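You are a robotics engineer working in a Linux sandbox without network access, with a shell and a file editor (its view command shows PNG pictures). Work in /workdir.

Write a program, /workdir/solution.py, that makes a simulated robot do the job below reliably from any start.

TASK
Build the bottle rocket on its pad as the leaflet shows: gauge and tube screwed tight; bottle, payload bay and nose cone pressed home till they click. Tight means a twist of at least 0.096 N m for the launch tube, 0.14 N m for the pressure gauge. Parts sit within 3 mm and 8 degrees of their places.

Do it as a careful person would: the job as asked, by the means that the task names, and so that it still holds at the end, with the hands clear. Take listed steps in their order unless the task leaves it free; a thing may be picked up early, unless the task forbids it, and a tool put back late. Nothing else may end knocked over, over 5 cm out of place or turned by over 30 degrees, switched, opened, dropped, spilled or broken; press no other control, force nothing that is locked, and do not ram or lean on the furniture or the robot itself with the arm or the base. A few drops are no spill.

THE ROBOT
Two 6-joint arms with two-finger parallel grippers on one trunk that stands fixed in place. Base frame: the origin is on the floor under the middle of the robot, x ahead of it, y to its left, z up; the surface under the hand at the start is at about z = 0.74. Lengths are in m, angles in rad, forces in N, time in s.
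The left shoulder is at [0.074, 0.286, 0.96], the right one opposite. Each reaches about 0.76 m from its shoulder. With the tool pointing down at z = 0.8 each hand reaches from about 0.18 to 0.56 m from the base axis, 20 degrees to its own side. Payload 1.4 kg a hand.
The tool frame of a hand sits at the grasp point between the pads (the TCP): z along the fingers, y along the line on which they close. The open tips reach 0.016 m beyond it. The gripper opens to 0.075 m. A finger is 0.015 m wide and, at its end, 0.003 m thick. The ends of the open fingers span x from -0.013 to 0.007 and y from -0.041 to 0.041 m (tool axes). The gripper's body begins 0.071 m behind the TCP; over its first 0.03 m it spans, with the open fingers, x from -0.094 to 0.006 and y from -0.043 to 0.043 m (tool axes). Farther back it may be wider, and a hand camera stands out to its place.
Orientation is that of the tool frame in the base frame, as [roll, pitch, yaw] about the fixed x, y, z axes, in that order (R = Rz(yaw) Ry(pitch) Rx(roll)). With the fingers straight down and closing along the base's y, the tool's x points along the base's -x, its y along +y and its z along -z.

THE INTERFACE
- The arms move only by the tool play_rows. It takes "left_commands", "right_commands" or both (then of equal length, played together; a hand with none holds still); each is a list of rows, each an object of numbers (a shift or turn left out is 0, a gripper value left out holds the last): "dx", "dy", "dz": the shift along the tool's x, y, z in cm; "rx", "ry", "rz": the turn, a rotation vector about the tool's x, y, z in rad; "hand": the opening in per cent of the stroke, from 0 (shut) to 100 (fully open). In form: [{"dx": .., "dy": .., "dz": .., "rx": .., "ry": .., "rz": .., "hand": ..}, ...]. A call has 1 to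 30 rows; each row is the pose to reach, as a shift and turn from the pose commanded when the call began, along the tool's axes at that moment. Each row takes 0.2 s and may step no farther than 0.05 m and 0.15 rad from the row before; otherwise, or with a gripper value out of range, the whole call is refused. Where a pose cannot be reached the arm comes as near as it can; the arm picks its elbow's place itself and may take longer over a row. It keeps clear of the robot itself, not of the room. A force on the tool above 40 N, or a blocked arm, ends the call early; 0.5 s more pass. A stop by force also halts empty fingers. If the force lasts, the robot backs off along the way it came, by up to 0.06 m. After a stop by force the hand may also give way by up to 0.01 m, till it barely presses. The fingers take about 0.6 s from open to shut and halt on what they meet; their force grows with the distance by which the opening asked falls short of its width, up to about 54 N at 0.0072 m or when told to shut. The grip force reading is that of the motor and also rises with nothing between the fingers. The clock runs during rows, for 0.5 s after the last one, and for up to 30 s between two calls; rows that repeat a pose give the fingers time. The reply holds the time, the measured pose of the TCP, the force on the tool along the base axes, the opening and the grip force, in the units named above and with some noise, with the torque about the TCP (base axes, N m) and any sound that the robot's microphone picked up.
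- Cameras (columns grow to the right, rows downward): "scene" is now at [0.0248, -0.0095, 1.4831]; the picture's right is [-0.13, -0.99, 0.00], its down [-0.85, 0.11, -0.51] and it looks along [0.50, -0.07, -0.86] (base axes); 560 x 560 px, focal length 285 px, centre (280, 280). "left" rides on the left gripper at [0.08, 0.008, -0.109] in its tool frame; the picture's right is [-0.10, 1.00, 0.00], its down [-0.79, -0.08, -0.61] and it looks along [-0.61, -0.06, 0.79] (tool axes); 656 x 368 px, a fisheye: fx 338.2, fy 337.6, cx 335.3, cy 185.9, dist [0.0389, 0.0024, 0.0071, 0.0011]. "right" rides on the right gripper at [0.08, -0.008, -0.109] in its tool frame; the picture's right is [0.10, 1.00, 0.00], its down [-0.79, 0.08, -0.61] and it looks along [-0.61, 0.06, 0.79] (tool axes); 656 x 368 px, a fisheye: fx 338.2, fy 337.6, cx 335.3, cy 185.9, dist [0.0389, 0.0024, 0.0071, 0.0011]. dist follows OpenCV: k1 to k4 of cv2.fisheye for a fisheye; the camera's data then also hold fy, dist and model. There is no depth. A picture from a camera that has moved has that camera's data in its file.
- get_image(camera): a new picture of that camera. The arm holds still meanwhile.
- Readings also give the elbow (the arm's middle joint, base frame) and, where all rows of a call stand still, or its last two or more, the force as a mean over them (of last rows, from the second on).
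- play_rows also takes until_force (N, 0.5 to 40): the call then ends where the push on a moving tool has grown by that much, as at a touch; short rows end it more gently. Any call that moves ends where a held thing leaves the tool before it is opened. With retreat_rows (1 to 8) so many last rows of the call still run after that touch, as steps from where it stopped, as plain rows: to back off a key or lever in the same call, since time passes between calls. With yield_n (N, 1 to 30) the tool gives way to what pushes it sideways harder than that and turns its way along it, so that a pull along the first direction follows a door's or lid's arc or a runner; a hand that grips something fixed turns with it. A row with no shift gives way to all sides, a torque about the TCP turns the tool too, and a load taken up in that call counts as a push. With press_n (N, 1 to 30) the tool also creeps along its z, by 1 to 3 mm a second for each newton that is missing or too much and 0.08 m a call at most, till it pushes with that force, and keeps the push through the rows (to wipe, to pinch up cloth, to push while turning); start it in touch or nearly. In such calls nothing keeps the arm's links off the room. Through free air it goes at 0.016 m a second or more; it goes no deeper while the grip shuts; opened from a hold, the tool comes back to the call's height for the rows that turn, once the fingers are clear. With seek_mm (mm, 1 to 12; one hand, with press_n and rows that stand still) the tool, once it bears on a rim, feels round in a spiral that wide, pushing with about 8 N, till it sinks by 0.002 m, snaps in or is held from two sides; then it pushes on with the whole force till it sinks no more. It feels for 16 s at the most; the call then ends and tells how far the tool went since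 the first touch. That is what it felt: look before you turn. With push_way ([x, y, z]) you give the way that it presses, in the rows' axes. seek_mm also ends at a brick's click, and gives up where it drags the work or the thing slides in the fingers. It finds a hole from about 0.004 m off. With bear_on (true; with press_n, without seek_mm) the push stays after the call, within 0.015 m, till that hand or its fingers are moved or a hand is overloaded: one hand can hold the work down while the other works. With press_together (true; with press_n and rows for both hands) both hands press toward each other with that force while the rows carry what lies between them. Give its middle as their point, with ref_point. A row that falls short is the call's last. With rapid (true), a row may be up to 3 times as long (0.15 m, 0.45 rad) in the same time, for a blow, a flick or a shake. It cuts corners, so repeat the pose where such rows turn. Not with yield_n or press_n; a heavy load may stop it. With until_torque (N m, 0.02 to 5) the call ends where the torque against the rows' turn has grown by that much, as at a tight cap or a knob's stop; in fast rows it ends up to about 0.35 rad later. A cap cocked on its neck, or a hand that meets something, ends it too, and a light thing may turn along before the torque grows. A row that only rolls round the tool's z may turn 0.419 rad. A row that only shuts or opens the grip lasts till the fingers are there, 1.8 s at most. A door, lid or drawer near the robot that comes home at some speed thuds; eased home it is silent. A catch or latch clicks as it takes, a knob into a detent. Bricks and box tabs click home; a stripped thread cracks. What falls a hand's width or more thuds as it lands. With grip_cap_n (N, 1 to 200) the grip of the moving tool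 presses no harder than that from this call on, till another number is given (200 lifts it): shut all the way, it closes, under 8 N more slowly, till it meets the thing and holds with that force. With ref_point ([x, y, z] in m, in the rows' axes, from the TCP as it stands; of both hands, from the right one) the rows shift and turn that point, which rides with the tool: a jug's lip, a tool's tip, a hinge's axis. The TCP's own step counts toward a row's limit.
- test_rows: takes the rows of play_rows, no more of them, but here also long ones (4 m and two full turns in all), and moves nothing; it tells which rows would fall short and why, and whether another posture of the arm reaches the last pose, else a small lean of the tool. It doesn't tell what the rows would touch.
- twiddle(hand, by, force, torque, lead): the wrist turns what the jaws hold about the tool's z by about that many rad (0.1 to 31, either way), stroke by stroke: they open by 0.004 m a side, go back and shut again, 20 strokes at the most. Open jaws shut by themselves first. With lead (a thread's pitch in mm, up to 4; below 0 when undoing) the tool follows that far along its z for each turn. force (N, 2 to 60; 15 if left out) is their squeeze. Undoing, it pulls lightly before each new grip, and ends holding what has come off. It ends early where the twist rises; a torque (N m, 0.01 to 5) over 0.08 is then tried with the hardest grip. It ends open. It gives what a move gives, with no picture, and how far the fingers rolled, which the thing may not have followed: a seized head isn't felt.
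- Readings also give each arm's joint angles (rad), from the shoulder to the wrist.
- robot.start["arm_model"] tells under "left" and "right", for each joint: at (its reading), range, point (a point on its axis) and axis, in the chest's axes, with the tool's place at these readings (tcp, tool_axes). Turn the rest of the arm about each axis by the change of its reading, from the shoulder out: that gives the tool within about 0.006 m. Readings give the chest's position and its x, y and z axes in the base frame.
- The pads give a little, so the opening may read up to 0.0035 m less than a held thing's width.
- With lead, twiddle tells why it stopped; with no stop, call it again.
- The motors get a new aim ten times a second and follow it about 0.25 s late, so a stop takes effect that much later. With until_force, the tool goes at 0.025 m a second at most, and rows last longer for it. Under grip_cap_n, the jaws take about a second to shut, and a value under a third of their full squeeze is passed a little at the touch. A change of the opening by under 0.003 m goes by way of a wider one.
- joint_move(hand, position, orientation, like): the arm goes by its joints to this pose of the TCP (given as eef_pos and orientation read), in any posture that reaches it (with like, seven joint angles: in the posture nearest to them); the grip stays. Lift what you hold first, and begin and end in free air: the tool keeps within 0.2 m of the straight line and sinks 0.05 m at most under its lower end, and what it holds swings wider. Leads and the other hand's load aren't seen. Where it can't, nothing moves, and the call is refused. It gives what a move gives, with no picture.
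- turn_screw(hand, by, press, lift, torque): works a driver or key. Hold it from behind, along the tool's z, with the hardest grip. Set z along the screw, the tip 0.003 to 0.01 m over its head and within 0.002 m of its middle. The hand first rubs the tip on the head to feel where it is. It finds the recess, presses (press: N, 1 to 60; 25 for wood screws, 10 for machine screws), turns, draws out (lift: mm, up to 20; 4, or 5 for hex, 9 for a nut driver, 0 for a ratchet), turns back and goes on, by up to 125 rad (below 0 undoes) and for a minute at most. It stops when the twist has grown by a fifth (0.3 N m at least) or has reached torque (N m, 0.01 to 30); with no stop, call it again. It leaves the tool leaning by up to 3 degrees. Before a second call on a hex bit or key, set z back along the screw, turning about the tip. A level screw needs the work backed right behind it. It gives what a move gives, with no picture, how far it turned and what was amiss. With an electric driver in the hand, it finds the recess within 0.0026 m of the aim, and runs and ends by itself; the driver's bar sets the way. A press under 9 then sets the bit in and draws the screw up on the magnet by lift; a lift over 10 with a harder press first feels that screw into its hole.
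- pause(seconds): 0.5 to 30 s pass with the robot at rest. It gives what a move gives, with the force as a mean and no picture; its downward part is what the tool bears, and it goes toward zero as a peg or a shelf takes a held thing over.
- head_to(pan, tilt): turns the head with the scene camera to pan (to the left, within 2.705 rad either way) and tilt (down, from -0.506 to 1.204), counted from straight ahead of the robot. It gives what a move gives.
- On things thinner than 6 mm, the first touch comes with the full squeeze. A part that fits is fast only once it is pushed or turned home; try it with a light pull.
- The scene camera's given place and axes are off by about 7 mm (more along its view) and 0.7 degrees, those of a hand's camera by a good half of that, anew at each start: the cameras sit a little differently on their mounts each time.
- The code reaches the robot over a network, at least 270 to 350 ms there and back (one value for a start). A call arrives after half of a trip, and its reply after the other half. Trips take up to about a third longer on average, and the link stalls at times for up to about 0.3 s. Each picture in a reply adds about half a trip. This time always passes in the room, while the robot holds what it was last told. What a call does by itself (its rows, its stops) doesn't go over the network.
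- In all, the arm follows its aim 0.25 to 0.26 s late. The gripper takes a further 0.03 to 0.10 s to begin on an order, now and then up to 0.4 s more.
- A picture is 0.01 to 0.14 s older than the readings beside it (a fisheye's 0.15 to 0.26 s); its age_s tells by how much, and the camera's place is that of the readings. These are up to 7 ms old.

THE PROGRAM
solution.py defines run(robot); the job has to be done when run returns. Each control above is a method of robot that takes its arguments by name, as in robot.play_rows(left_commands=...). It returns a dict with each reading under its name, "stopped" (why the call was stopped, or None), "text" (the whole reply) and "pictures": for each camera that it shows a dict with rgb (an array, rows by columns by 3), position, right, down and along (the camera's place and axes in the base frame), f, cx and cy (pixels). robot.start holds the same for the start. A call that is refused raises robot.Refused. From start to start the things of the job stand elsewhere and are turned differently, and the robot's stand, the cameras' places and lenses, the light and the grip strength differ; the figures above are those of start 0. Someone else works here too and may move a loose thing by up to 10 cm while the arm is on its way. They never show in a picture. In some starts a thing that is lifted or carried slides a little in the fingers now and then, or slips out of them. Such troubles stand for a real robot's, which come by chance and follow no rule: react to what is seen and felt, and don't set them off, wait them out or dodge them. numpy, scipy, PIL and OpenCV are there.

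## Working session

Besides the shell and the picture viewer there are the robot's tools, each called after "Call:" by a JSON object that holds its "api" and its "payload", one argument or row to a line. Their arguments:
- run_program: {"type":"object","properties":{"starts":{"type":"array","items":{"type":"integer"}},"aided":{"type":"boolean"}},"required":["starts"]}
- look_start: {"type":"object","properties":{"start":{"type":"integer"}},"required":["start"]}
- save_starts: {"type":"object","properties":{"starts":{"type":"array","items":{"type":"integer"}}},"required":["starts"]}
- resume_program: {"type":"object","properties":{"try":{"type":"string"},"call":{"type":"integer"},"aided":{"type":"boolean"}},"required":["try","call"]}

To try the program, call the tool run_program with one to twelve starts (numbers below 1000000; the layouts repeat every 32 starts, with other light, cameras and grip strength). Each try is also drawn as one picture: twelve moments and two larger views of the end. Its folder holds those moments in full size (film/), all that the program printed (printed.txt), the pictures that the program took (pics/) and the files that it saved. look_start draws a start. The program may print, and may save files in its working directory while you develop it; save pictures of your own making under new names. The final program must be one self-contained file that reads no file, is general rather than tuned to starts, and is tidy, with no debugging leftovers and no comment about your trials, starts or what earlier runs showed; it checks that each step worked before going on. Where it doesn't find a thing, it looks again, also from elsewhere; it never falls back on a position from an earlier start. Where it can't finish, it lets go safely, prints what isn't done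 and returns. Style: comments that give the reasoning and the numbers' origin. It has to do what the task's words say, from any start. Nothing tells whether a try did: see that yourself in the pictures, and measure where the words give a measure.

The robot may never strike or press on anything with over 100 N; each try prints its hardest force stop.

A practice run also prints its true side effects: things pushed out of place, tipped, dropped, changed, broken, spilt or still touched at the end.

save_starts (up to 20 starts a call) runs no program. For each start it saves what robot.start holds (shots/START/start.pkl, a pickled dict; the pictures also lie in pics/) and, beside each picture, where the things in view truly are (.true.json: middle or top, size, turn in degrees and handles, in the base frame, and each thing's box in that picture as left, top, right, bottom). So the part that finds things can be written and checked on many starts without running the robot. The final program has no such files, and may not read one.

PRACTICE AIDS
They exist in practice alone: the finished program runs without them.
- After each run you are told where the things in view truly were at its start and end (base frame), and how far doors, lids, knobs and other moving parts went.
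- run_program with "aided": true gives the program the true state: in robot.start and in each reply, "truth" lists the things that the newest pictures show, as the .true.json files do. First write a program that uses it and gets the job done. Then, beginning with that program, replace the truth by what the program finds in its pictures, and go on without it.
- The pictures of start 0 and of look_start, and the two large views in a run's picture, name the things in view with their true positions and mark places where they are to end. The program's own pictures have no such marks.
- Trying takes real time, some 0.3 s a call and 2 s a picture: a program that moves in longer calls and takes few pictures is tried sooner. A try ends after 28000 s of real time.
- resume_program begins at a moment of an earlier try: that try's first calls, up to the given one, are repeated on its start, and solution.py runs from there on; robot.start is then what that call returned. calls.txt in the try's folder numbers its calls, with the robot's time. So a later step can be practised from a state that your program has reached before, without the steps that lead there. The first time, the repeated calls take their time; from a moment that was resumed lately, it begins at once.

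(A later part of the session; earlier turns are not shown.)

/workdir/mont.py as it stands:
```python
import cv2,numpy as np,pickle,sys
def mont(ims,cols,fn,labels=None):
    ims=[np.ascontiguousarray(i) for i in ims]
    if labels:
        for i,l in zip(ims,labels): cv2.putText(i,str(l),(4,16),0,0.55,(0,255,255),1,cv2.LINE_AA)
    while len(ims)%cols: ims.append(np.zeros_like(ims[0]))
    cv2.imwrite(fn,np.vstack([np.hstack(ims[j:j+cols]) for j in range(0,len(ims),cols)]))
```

View /workdir/v/a.png

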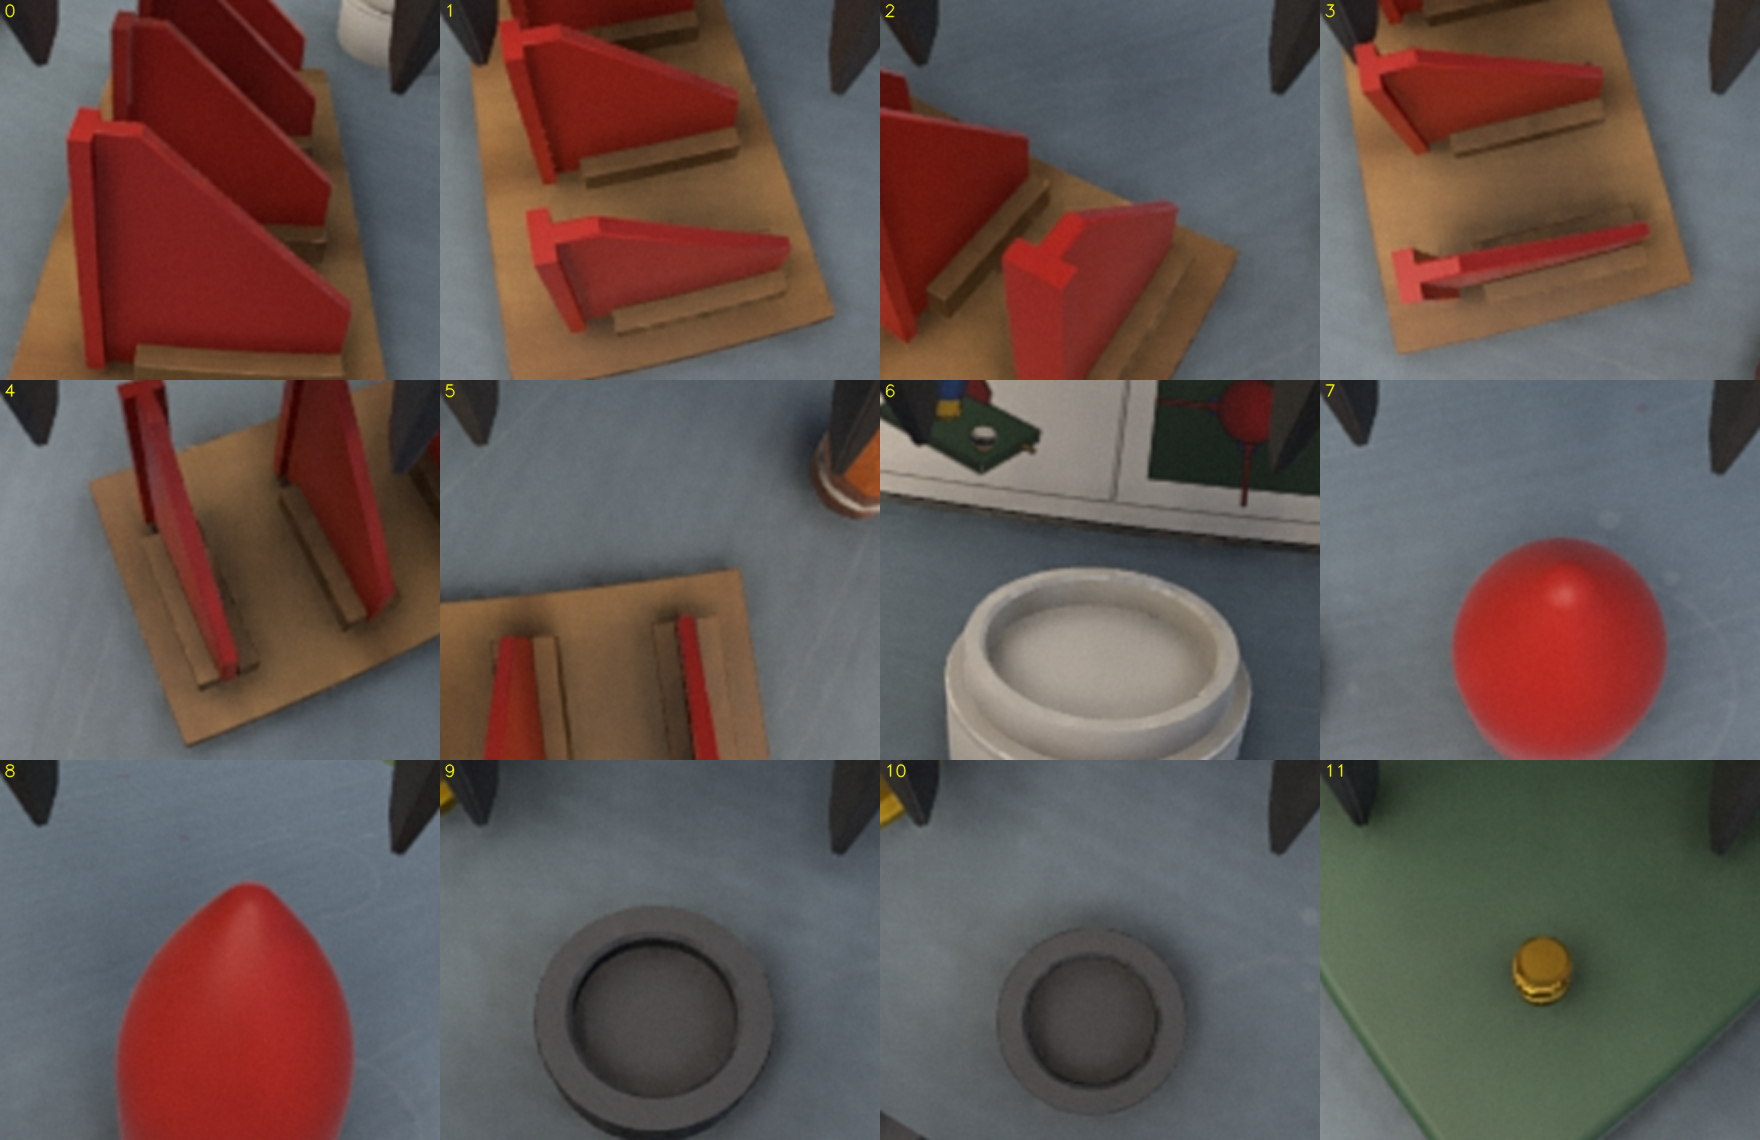

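View /workdir/v/b.png

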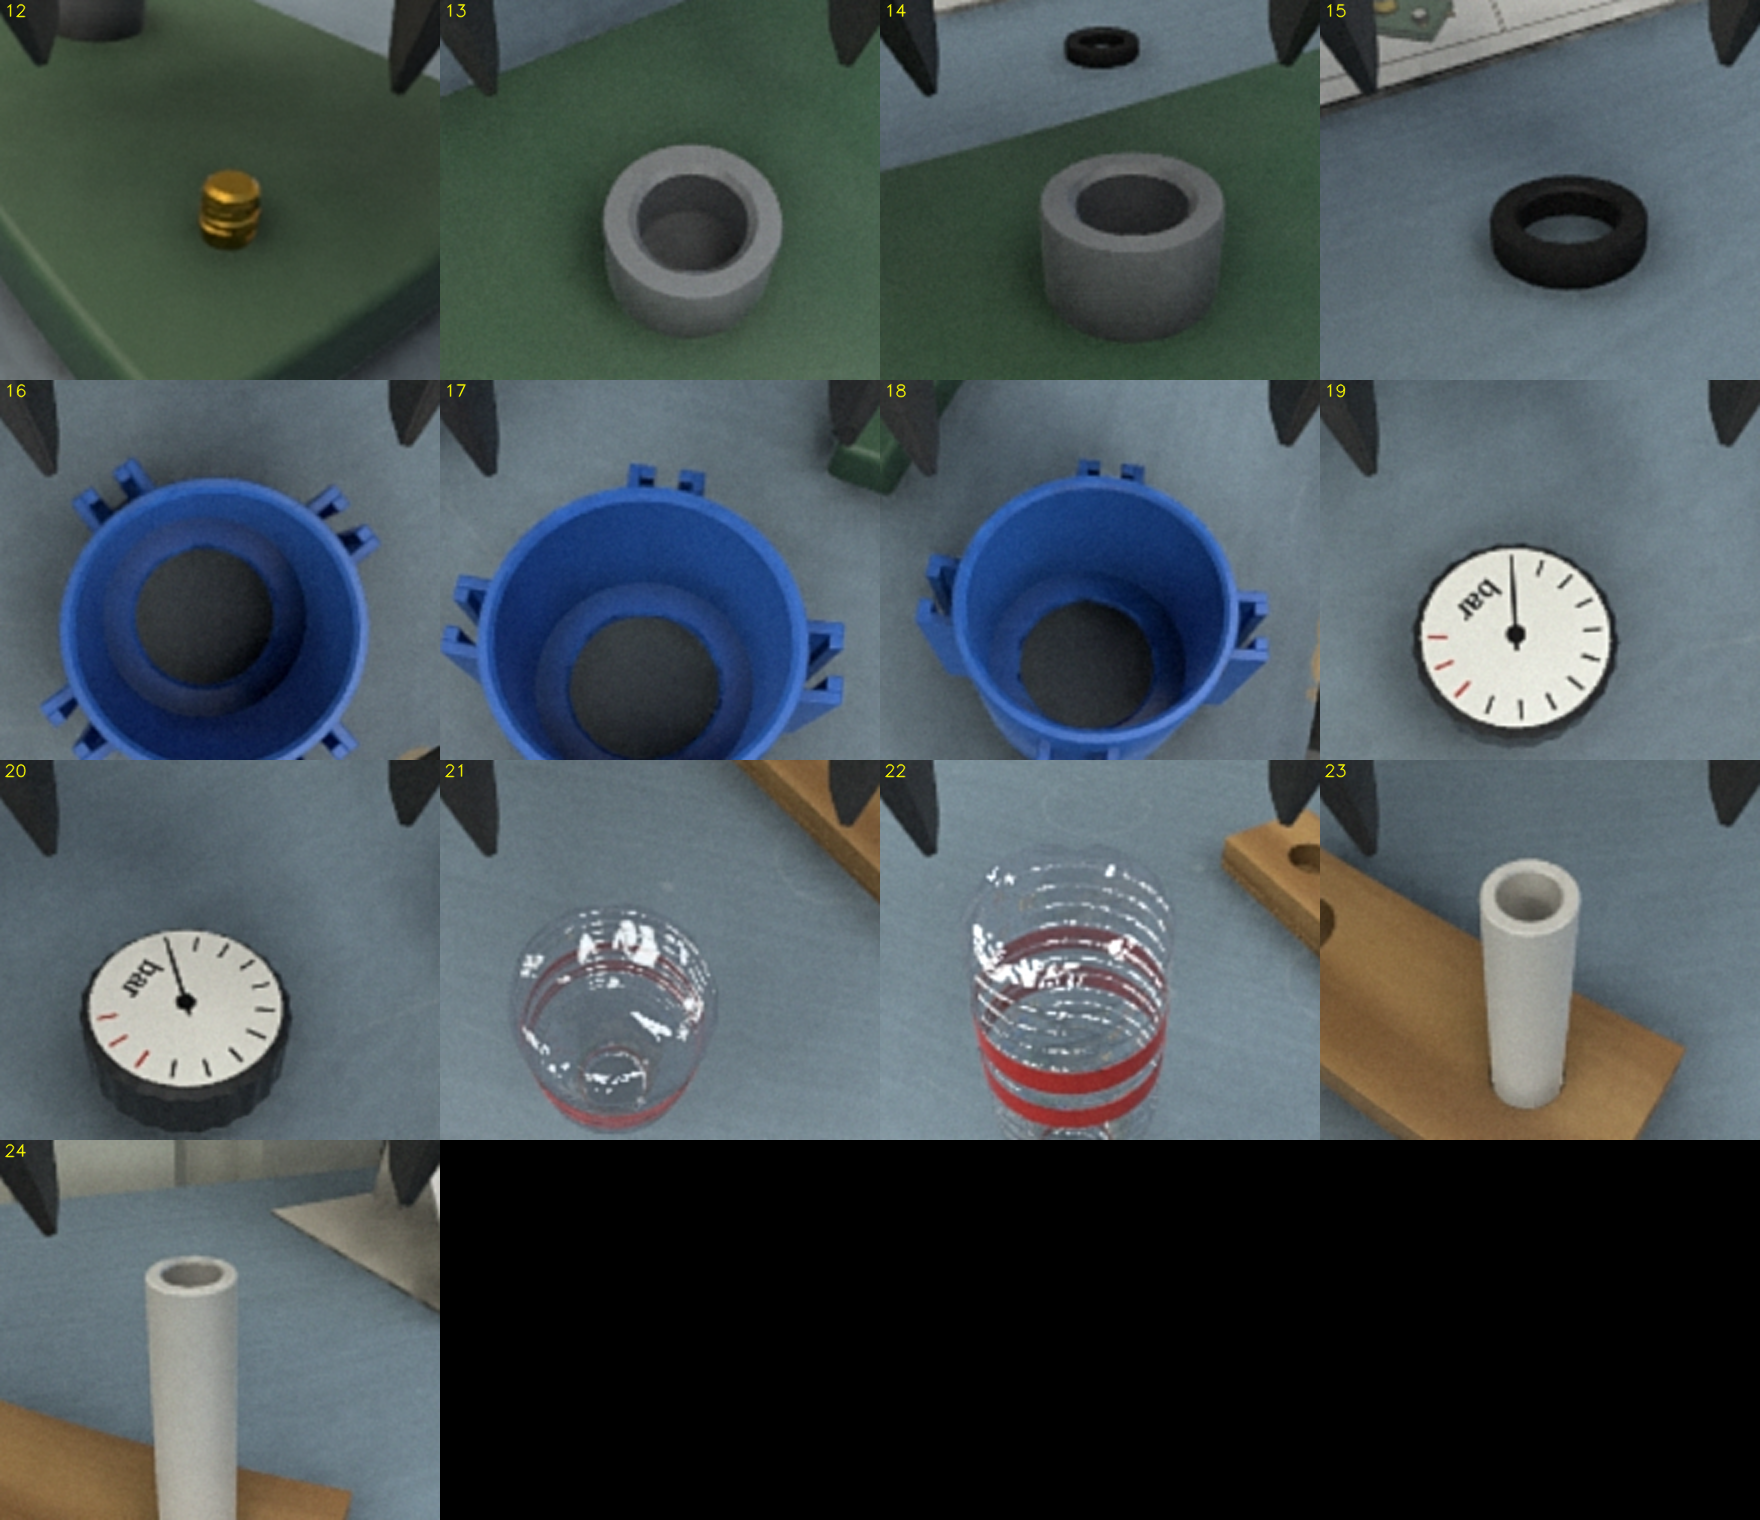

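View /workdir/v/c.png

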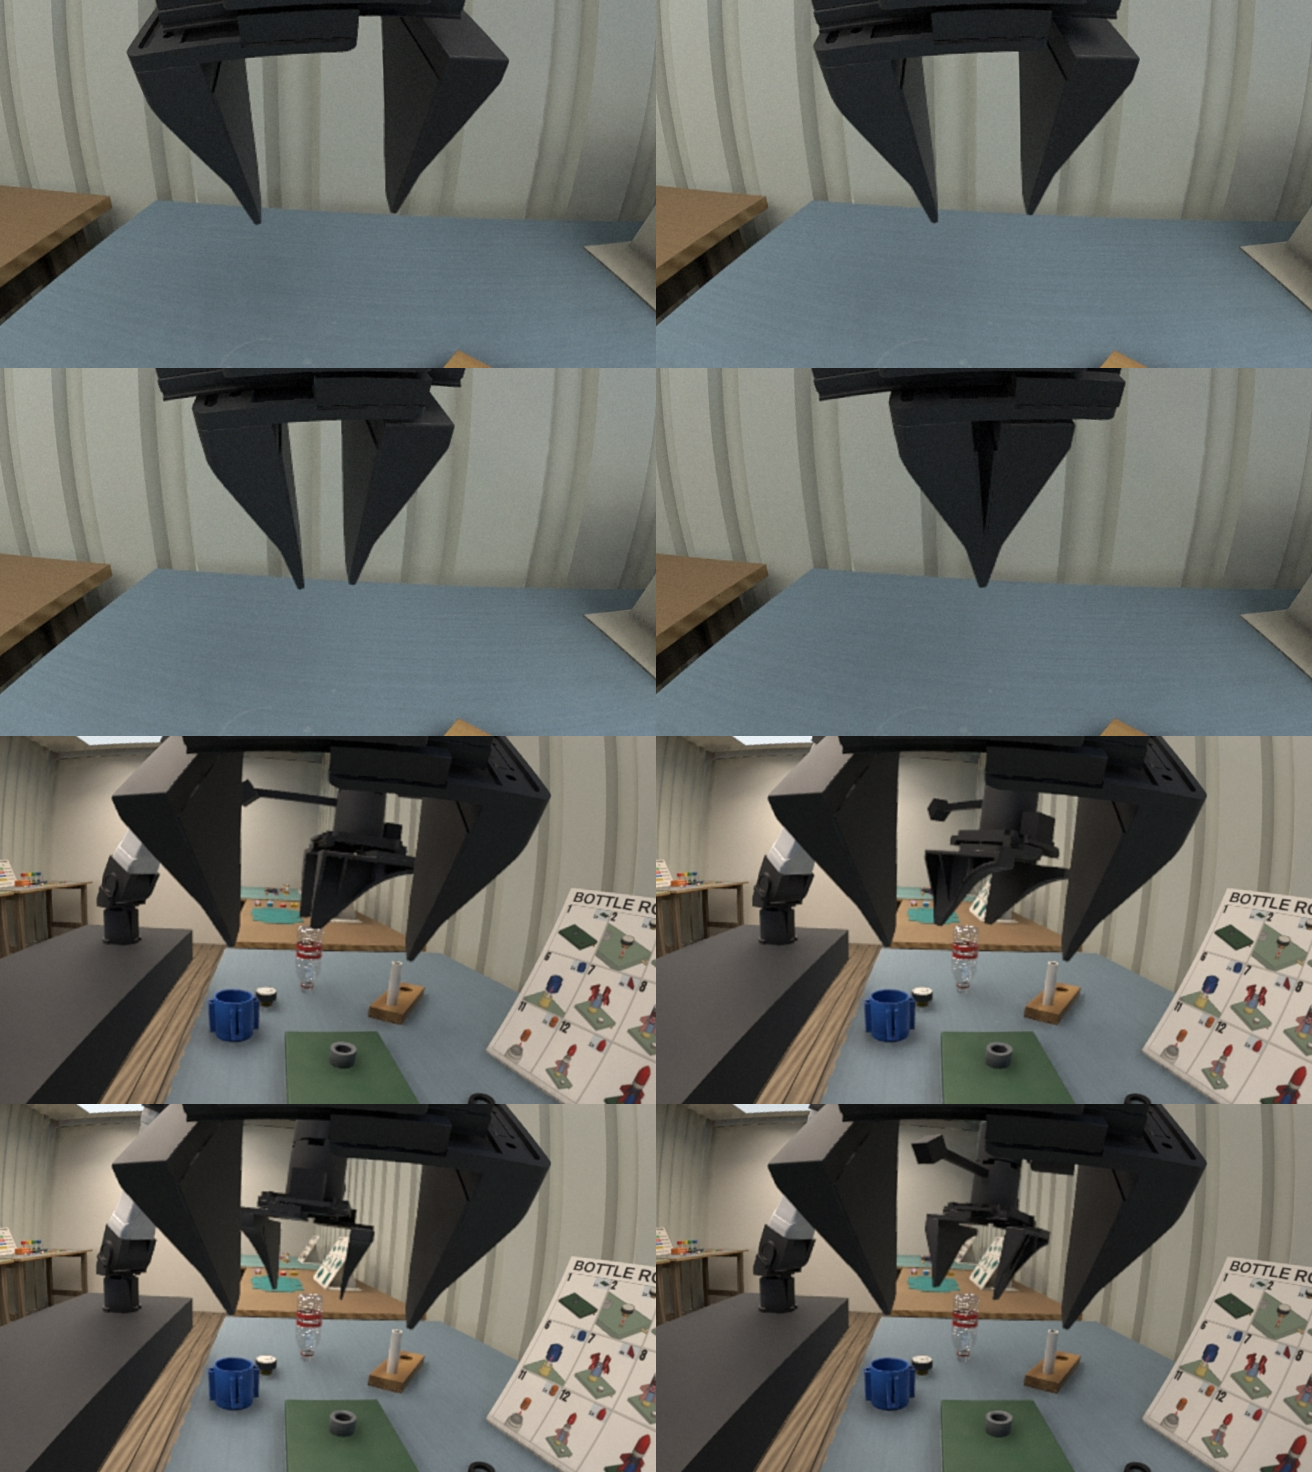

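```bash
cd /workdir; ls; python3 -c "
from mont import *
L=pickle.load(open('runs/008_start4/log.pkl','rb'))
ims=[cv2.resize(l['pic']['rgb'][150:340,220:440][::-1,::-1,::-1],None,fx=3,fy=3,interpolation=cv2.INTER_CUBIC) for l in L if l['tag']=='hand']
mont(ims,2,'v/a.png')
"; OMP_NUM_THREADS=2 timeout 500 python3 sfm.py s4.pkl 007_start4 008_start4 | tail -14
```

```text
arm1.py
e1.py
kin0.py
lib0.py
lib1.py
mont.py
pics
reg.py
runs
s0.pkl
s4.pkl
sfm.py
shots
solution.py
start0
tab.py
v
61 right hys4-1 90 [-1.2 -0.1 -0.8] [-1.03 -0.85 -0.23]
62 right hys51 91 [-1.4 -0.2 -1.2] [-1.01 -0.89 -0.19]
63 right hys5-1 90 [-1.3 -0.1 -0.7] [-1.1  -0.87 -0.21]
66 right fin 46 [0.2 1.6 0.1] [-0.84 -0.44 -0.26]
69 right fin 0 [0. 0. 0.] [0. 0. 0.]
72 right nose 90 [ 1.   4.2 -4.1] [ 0.1  -0.48 -0.61]
75 right stud 13 [ 2.2 -2.9  0.9] [-1.42 -1.25 -0.3 ]
78 left socket 60 [ 7.2  7.9 -1.9] [-0.33  2.15  0.2 ]
81 left can 15 [6.3 0.  5.4] [-1.15  1.38  1.78]
84 left gauge 7 [ 0.7 -4.  -1.6] [-0.98 -0.95  1.05]
87 left tube 69 [1.2 4.1 6.4] [-2.4   2.12  1.17]
90 left open75 3 [-10.   -8.2   0.4] [-2.94  1.02 -0.08]
93 left open0 4 [ -3.9 -16.6  -4.8] [-2.27  0.89  0.86]
96 right hand 215 [-1.9 -2.7 -2. ] [-0.85 -0.62 -0.76]
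```

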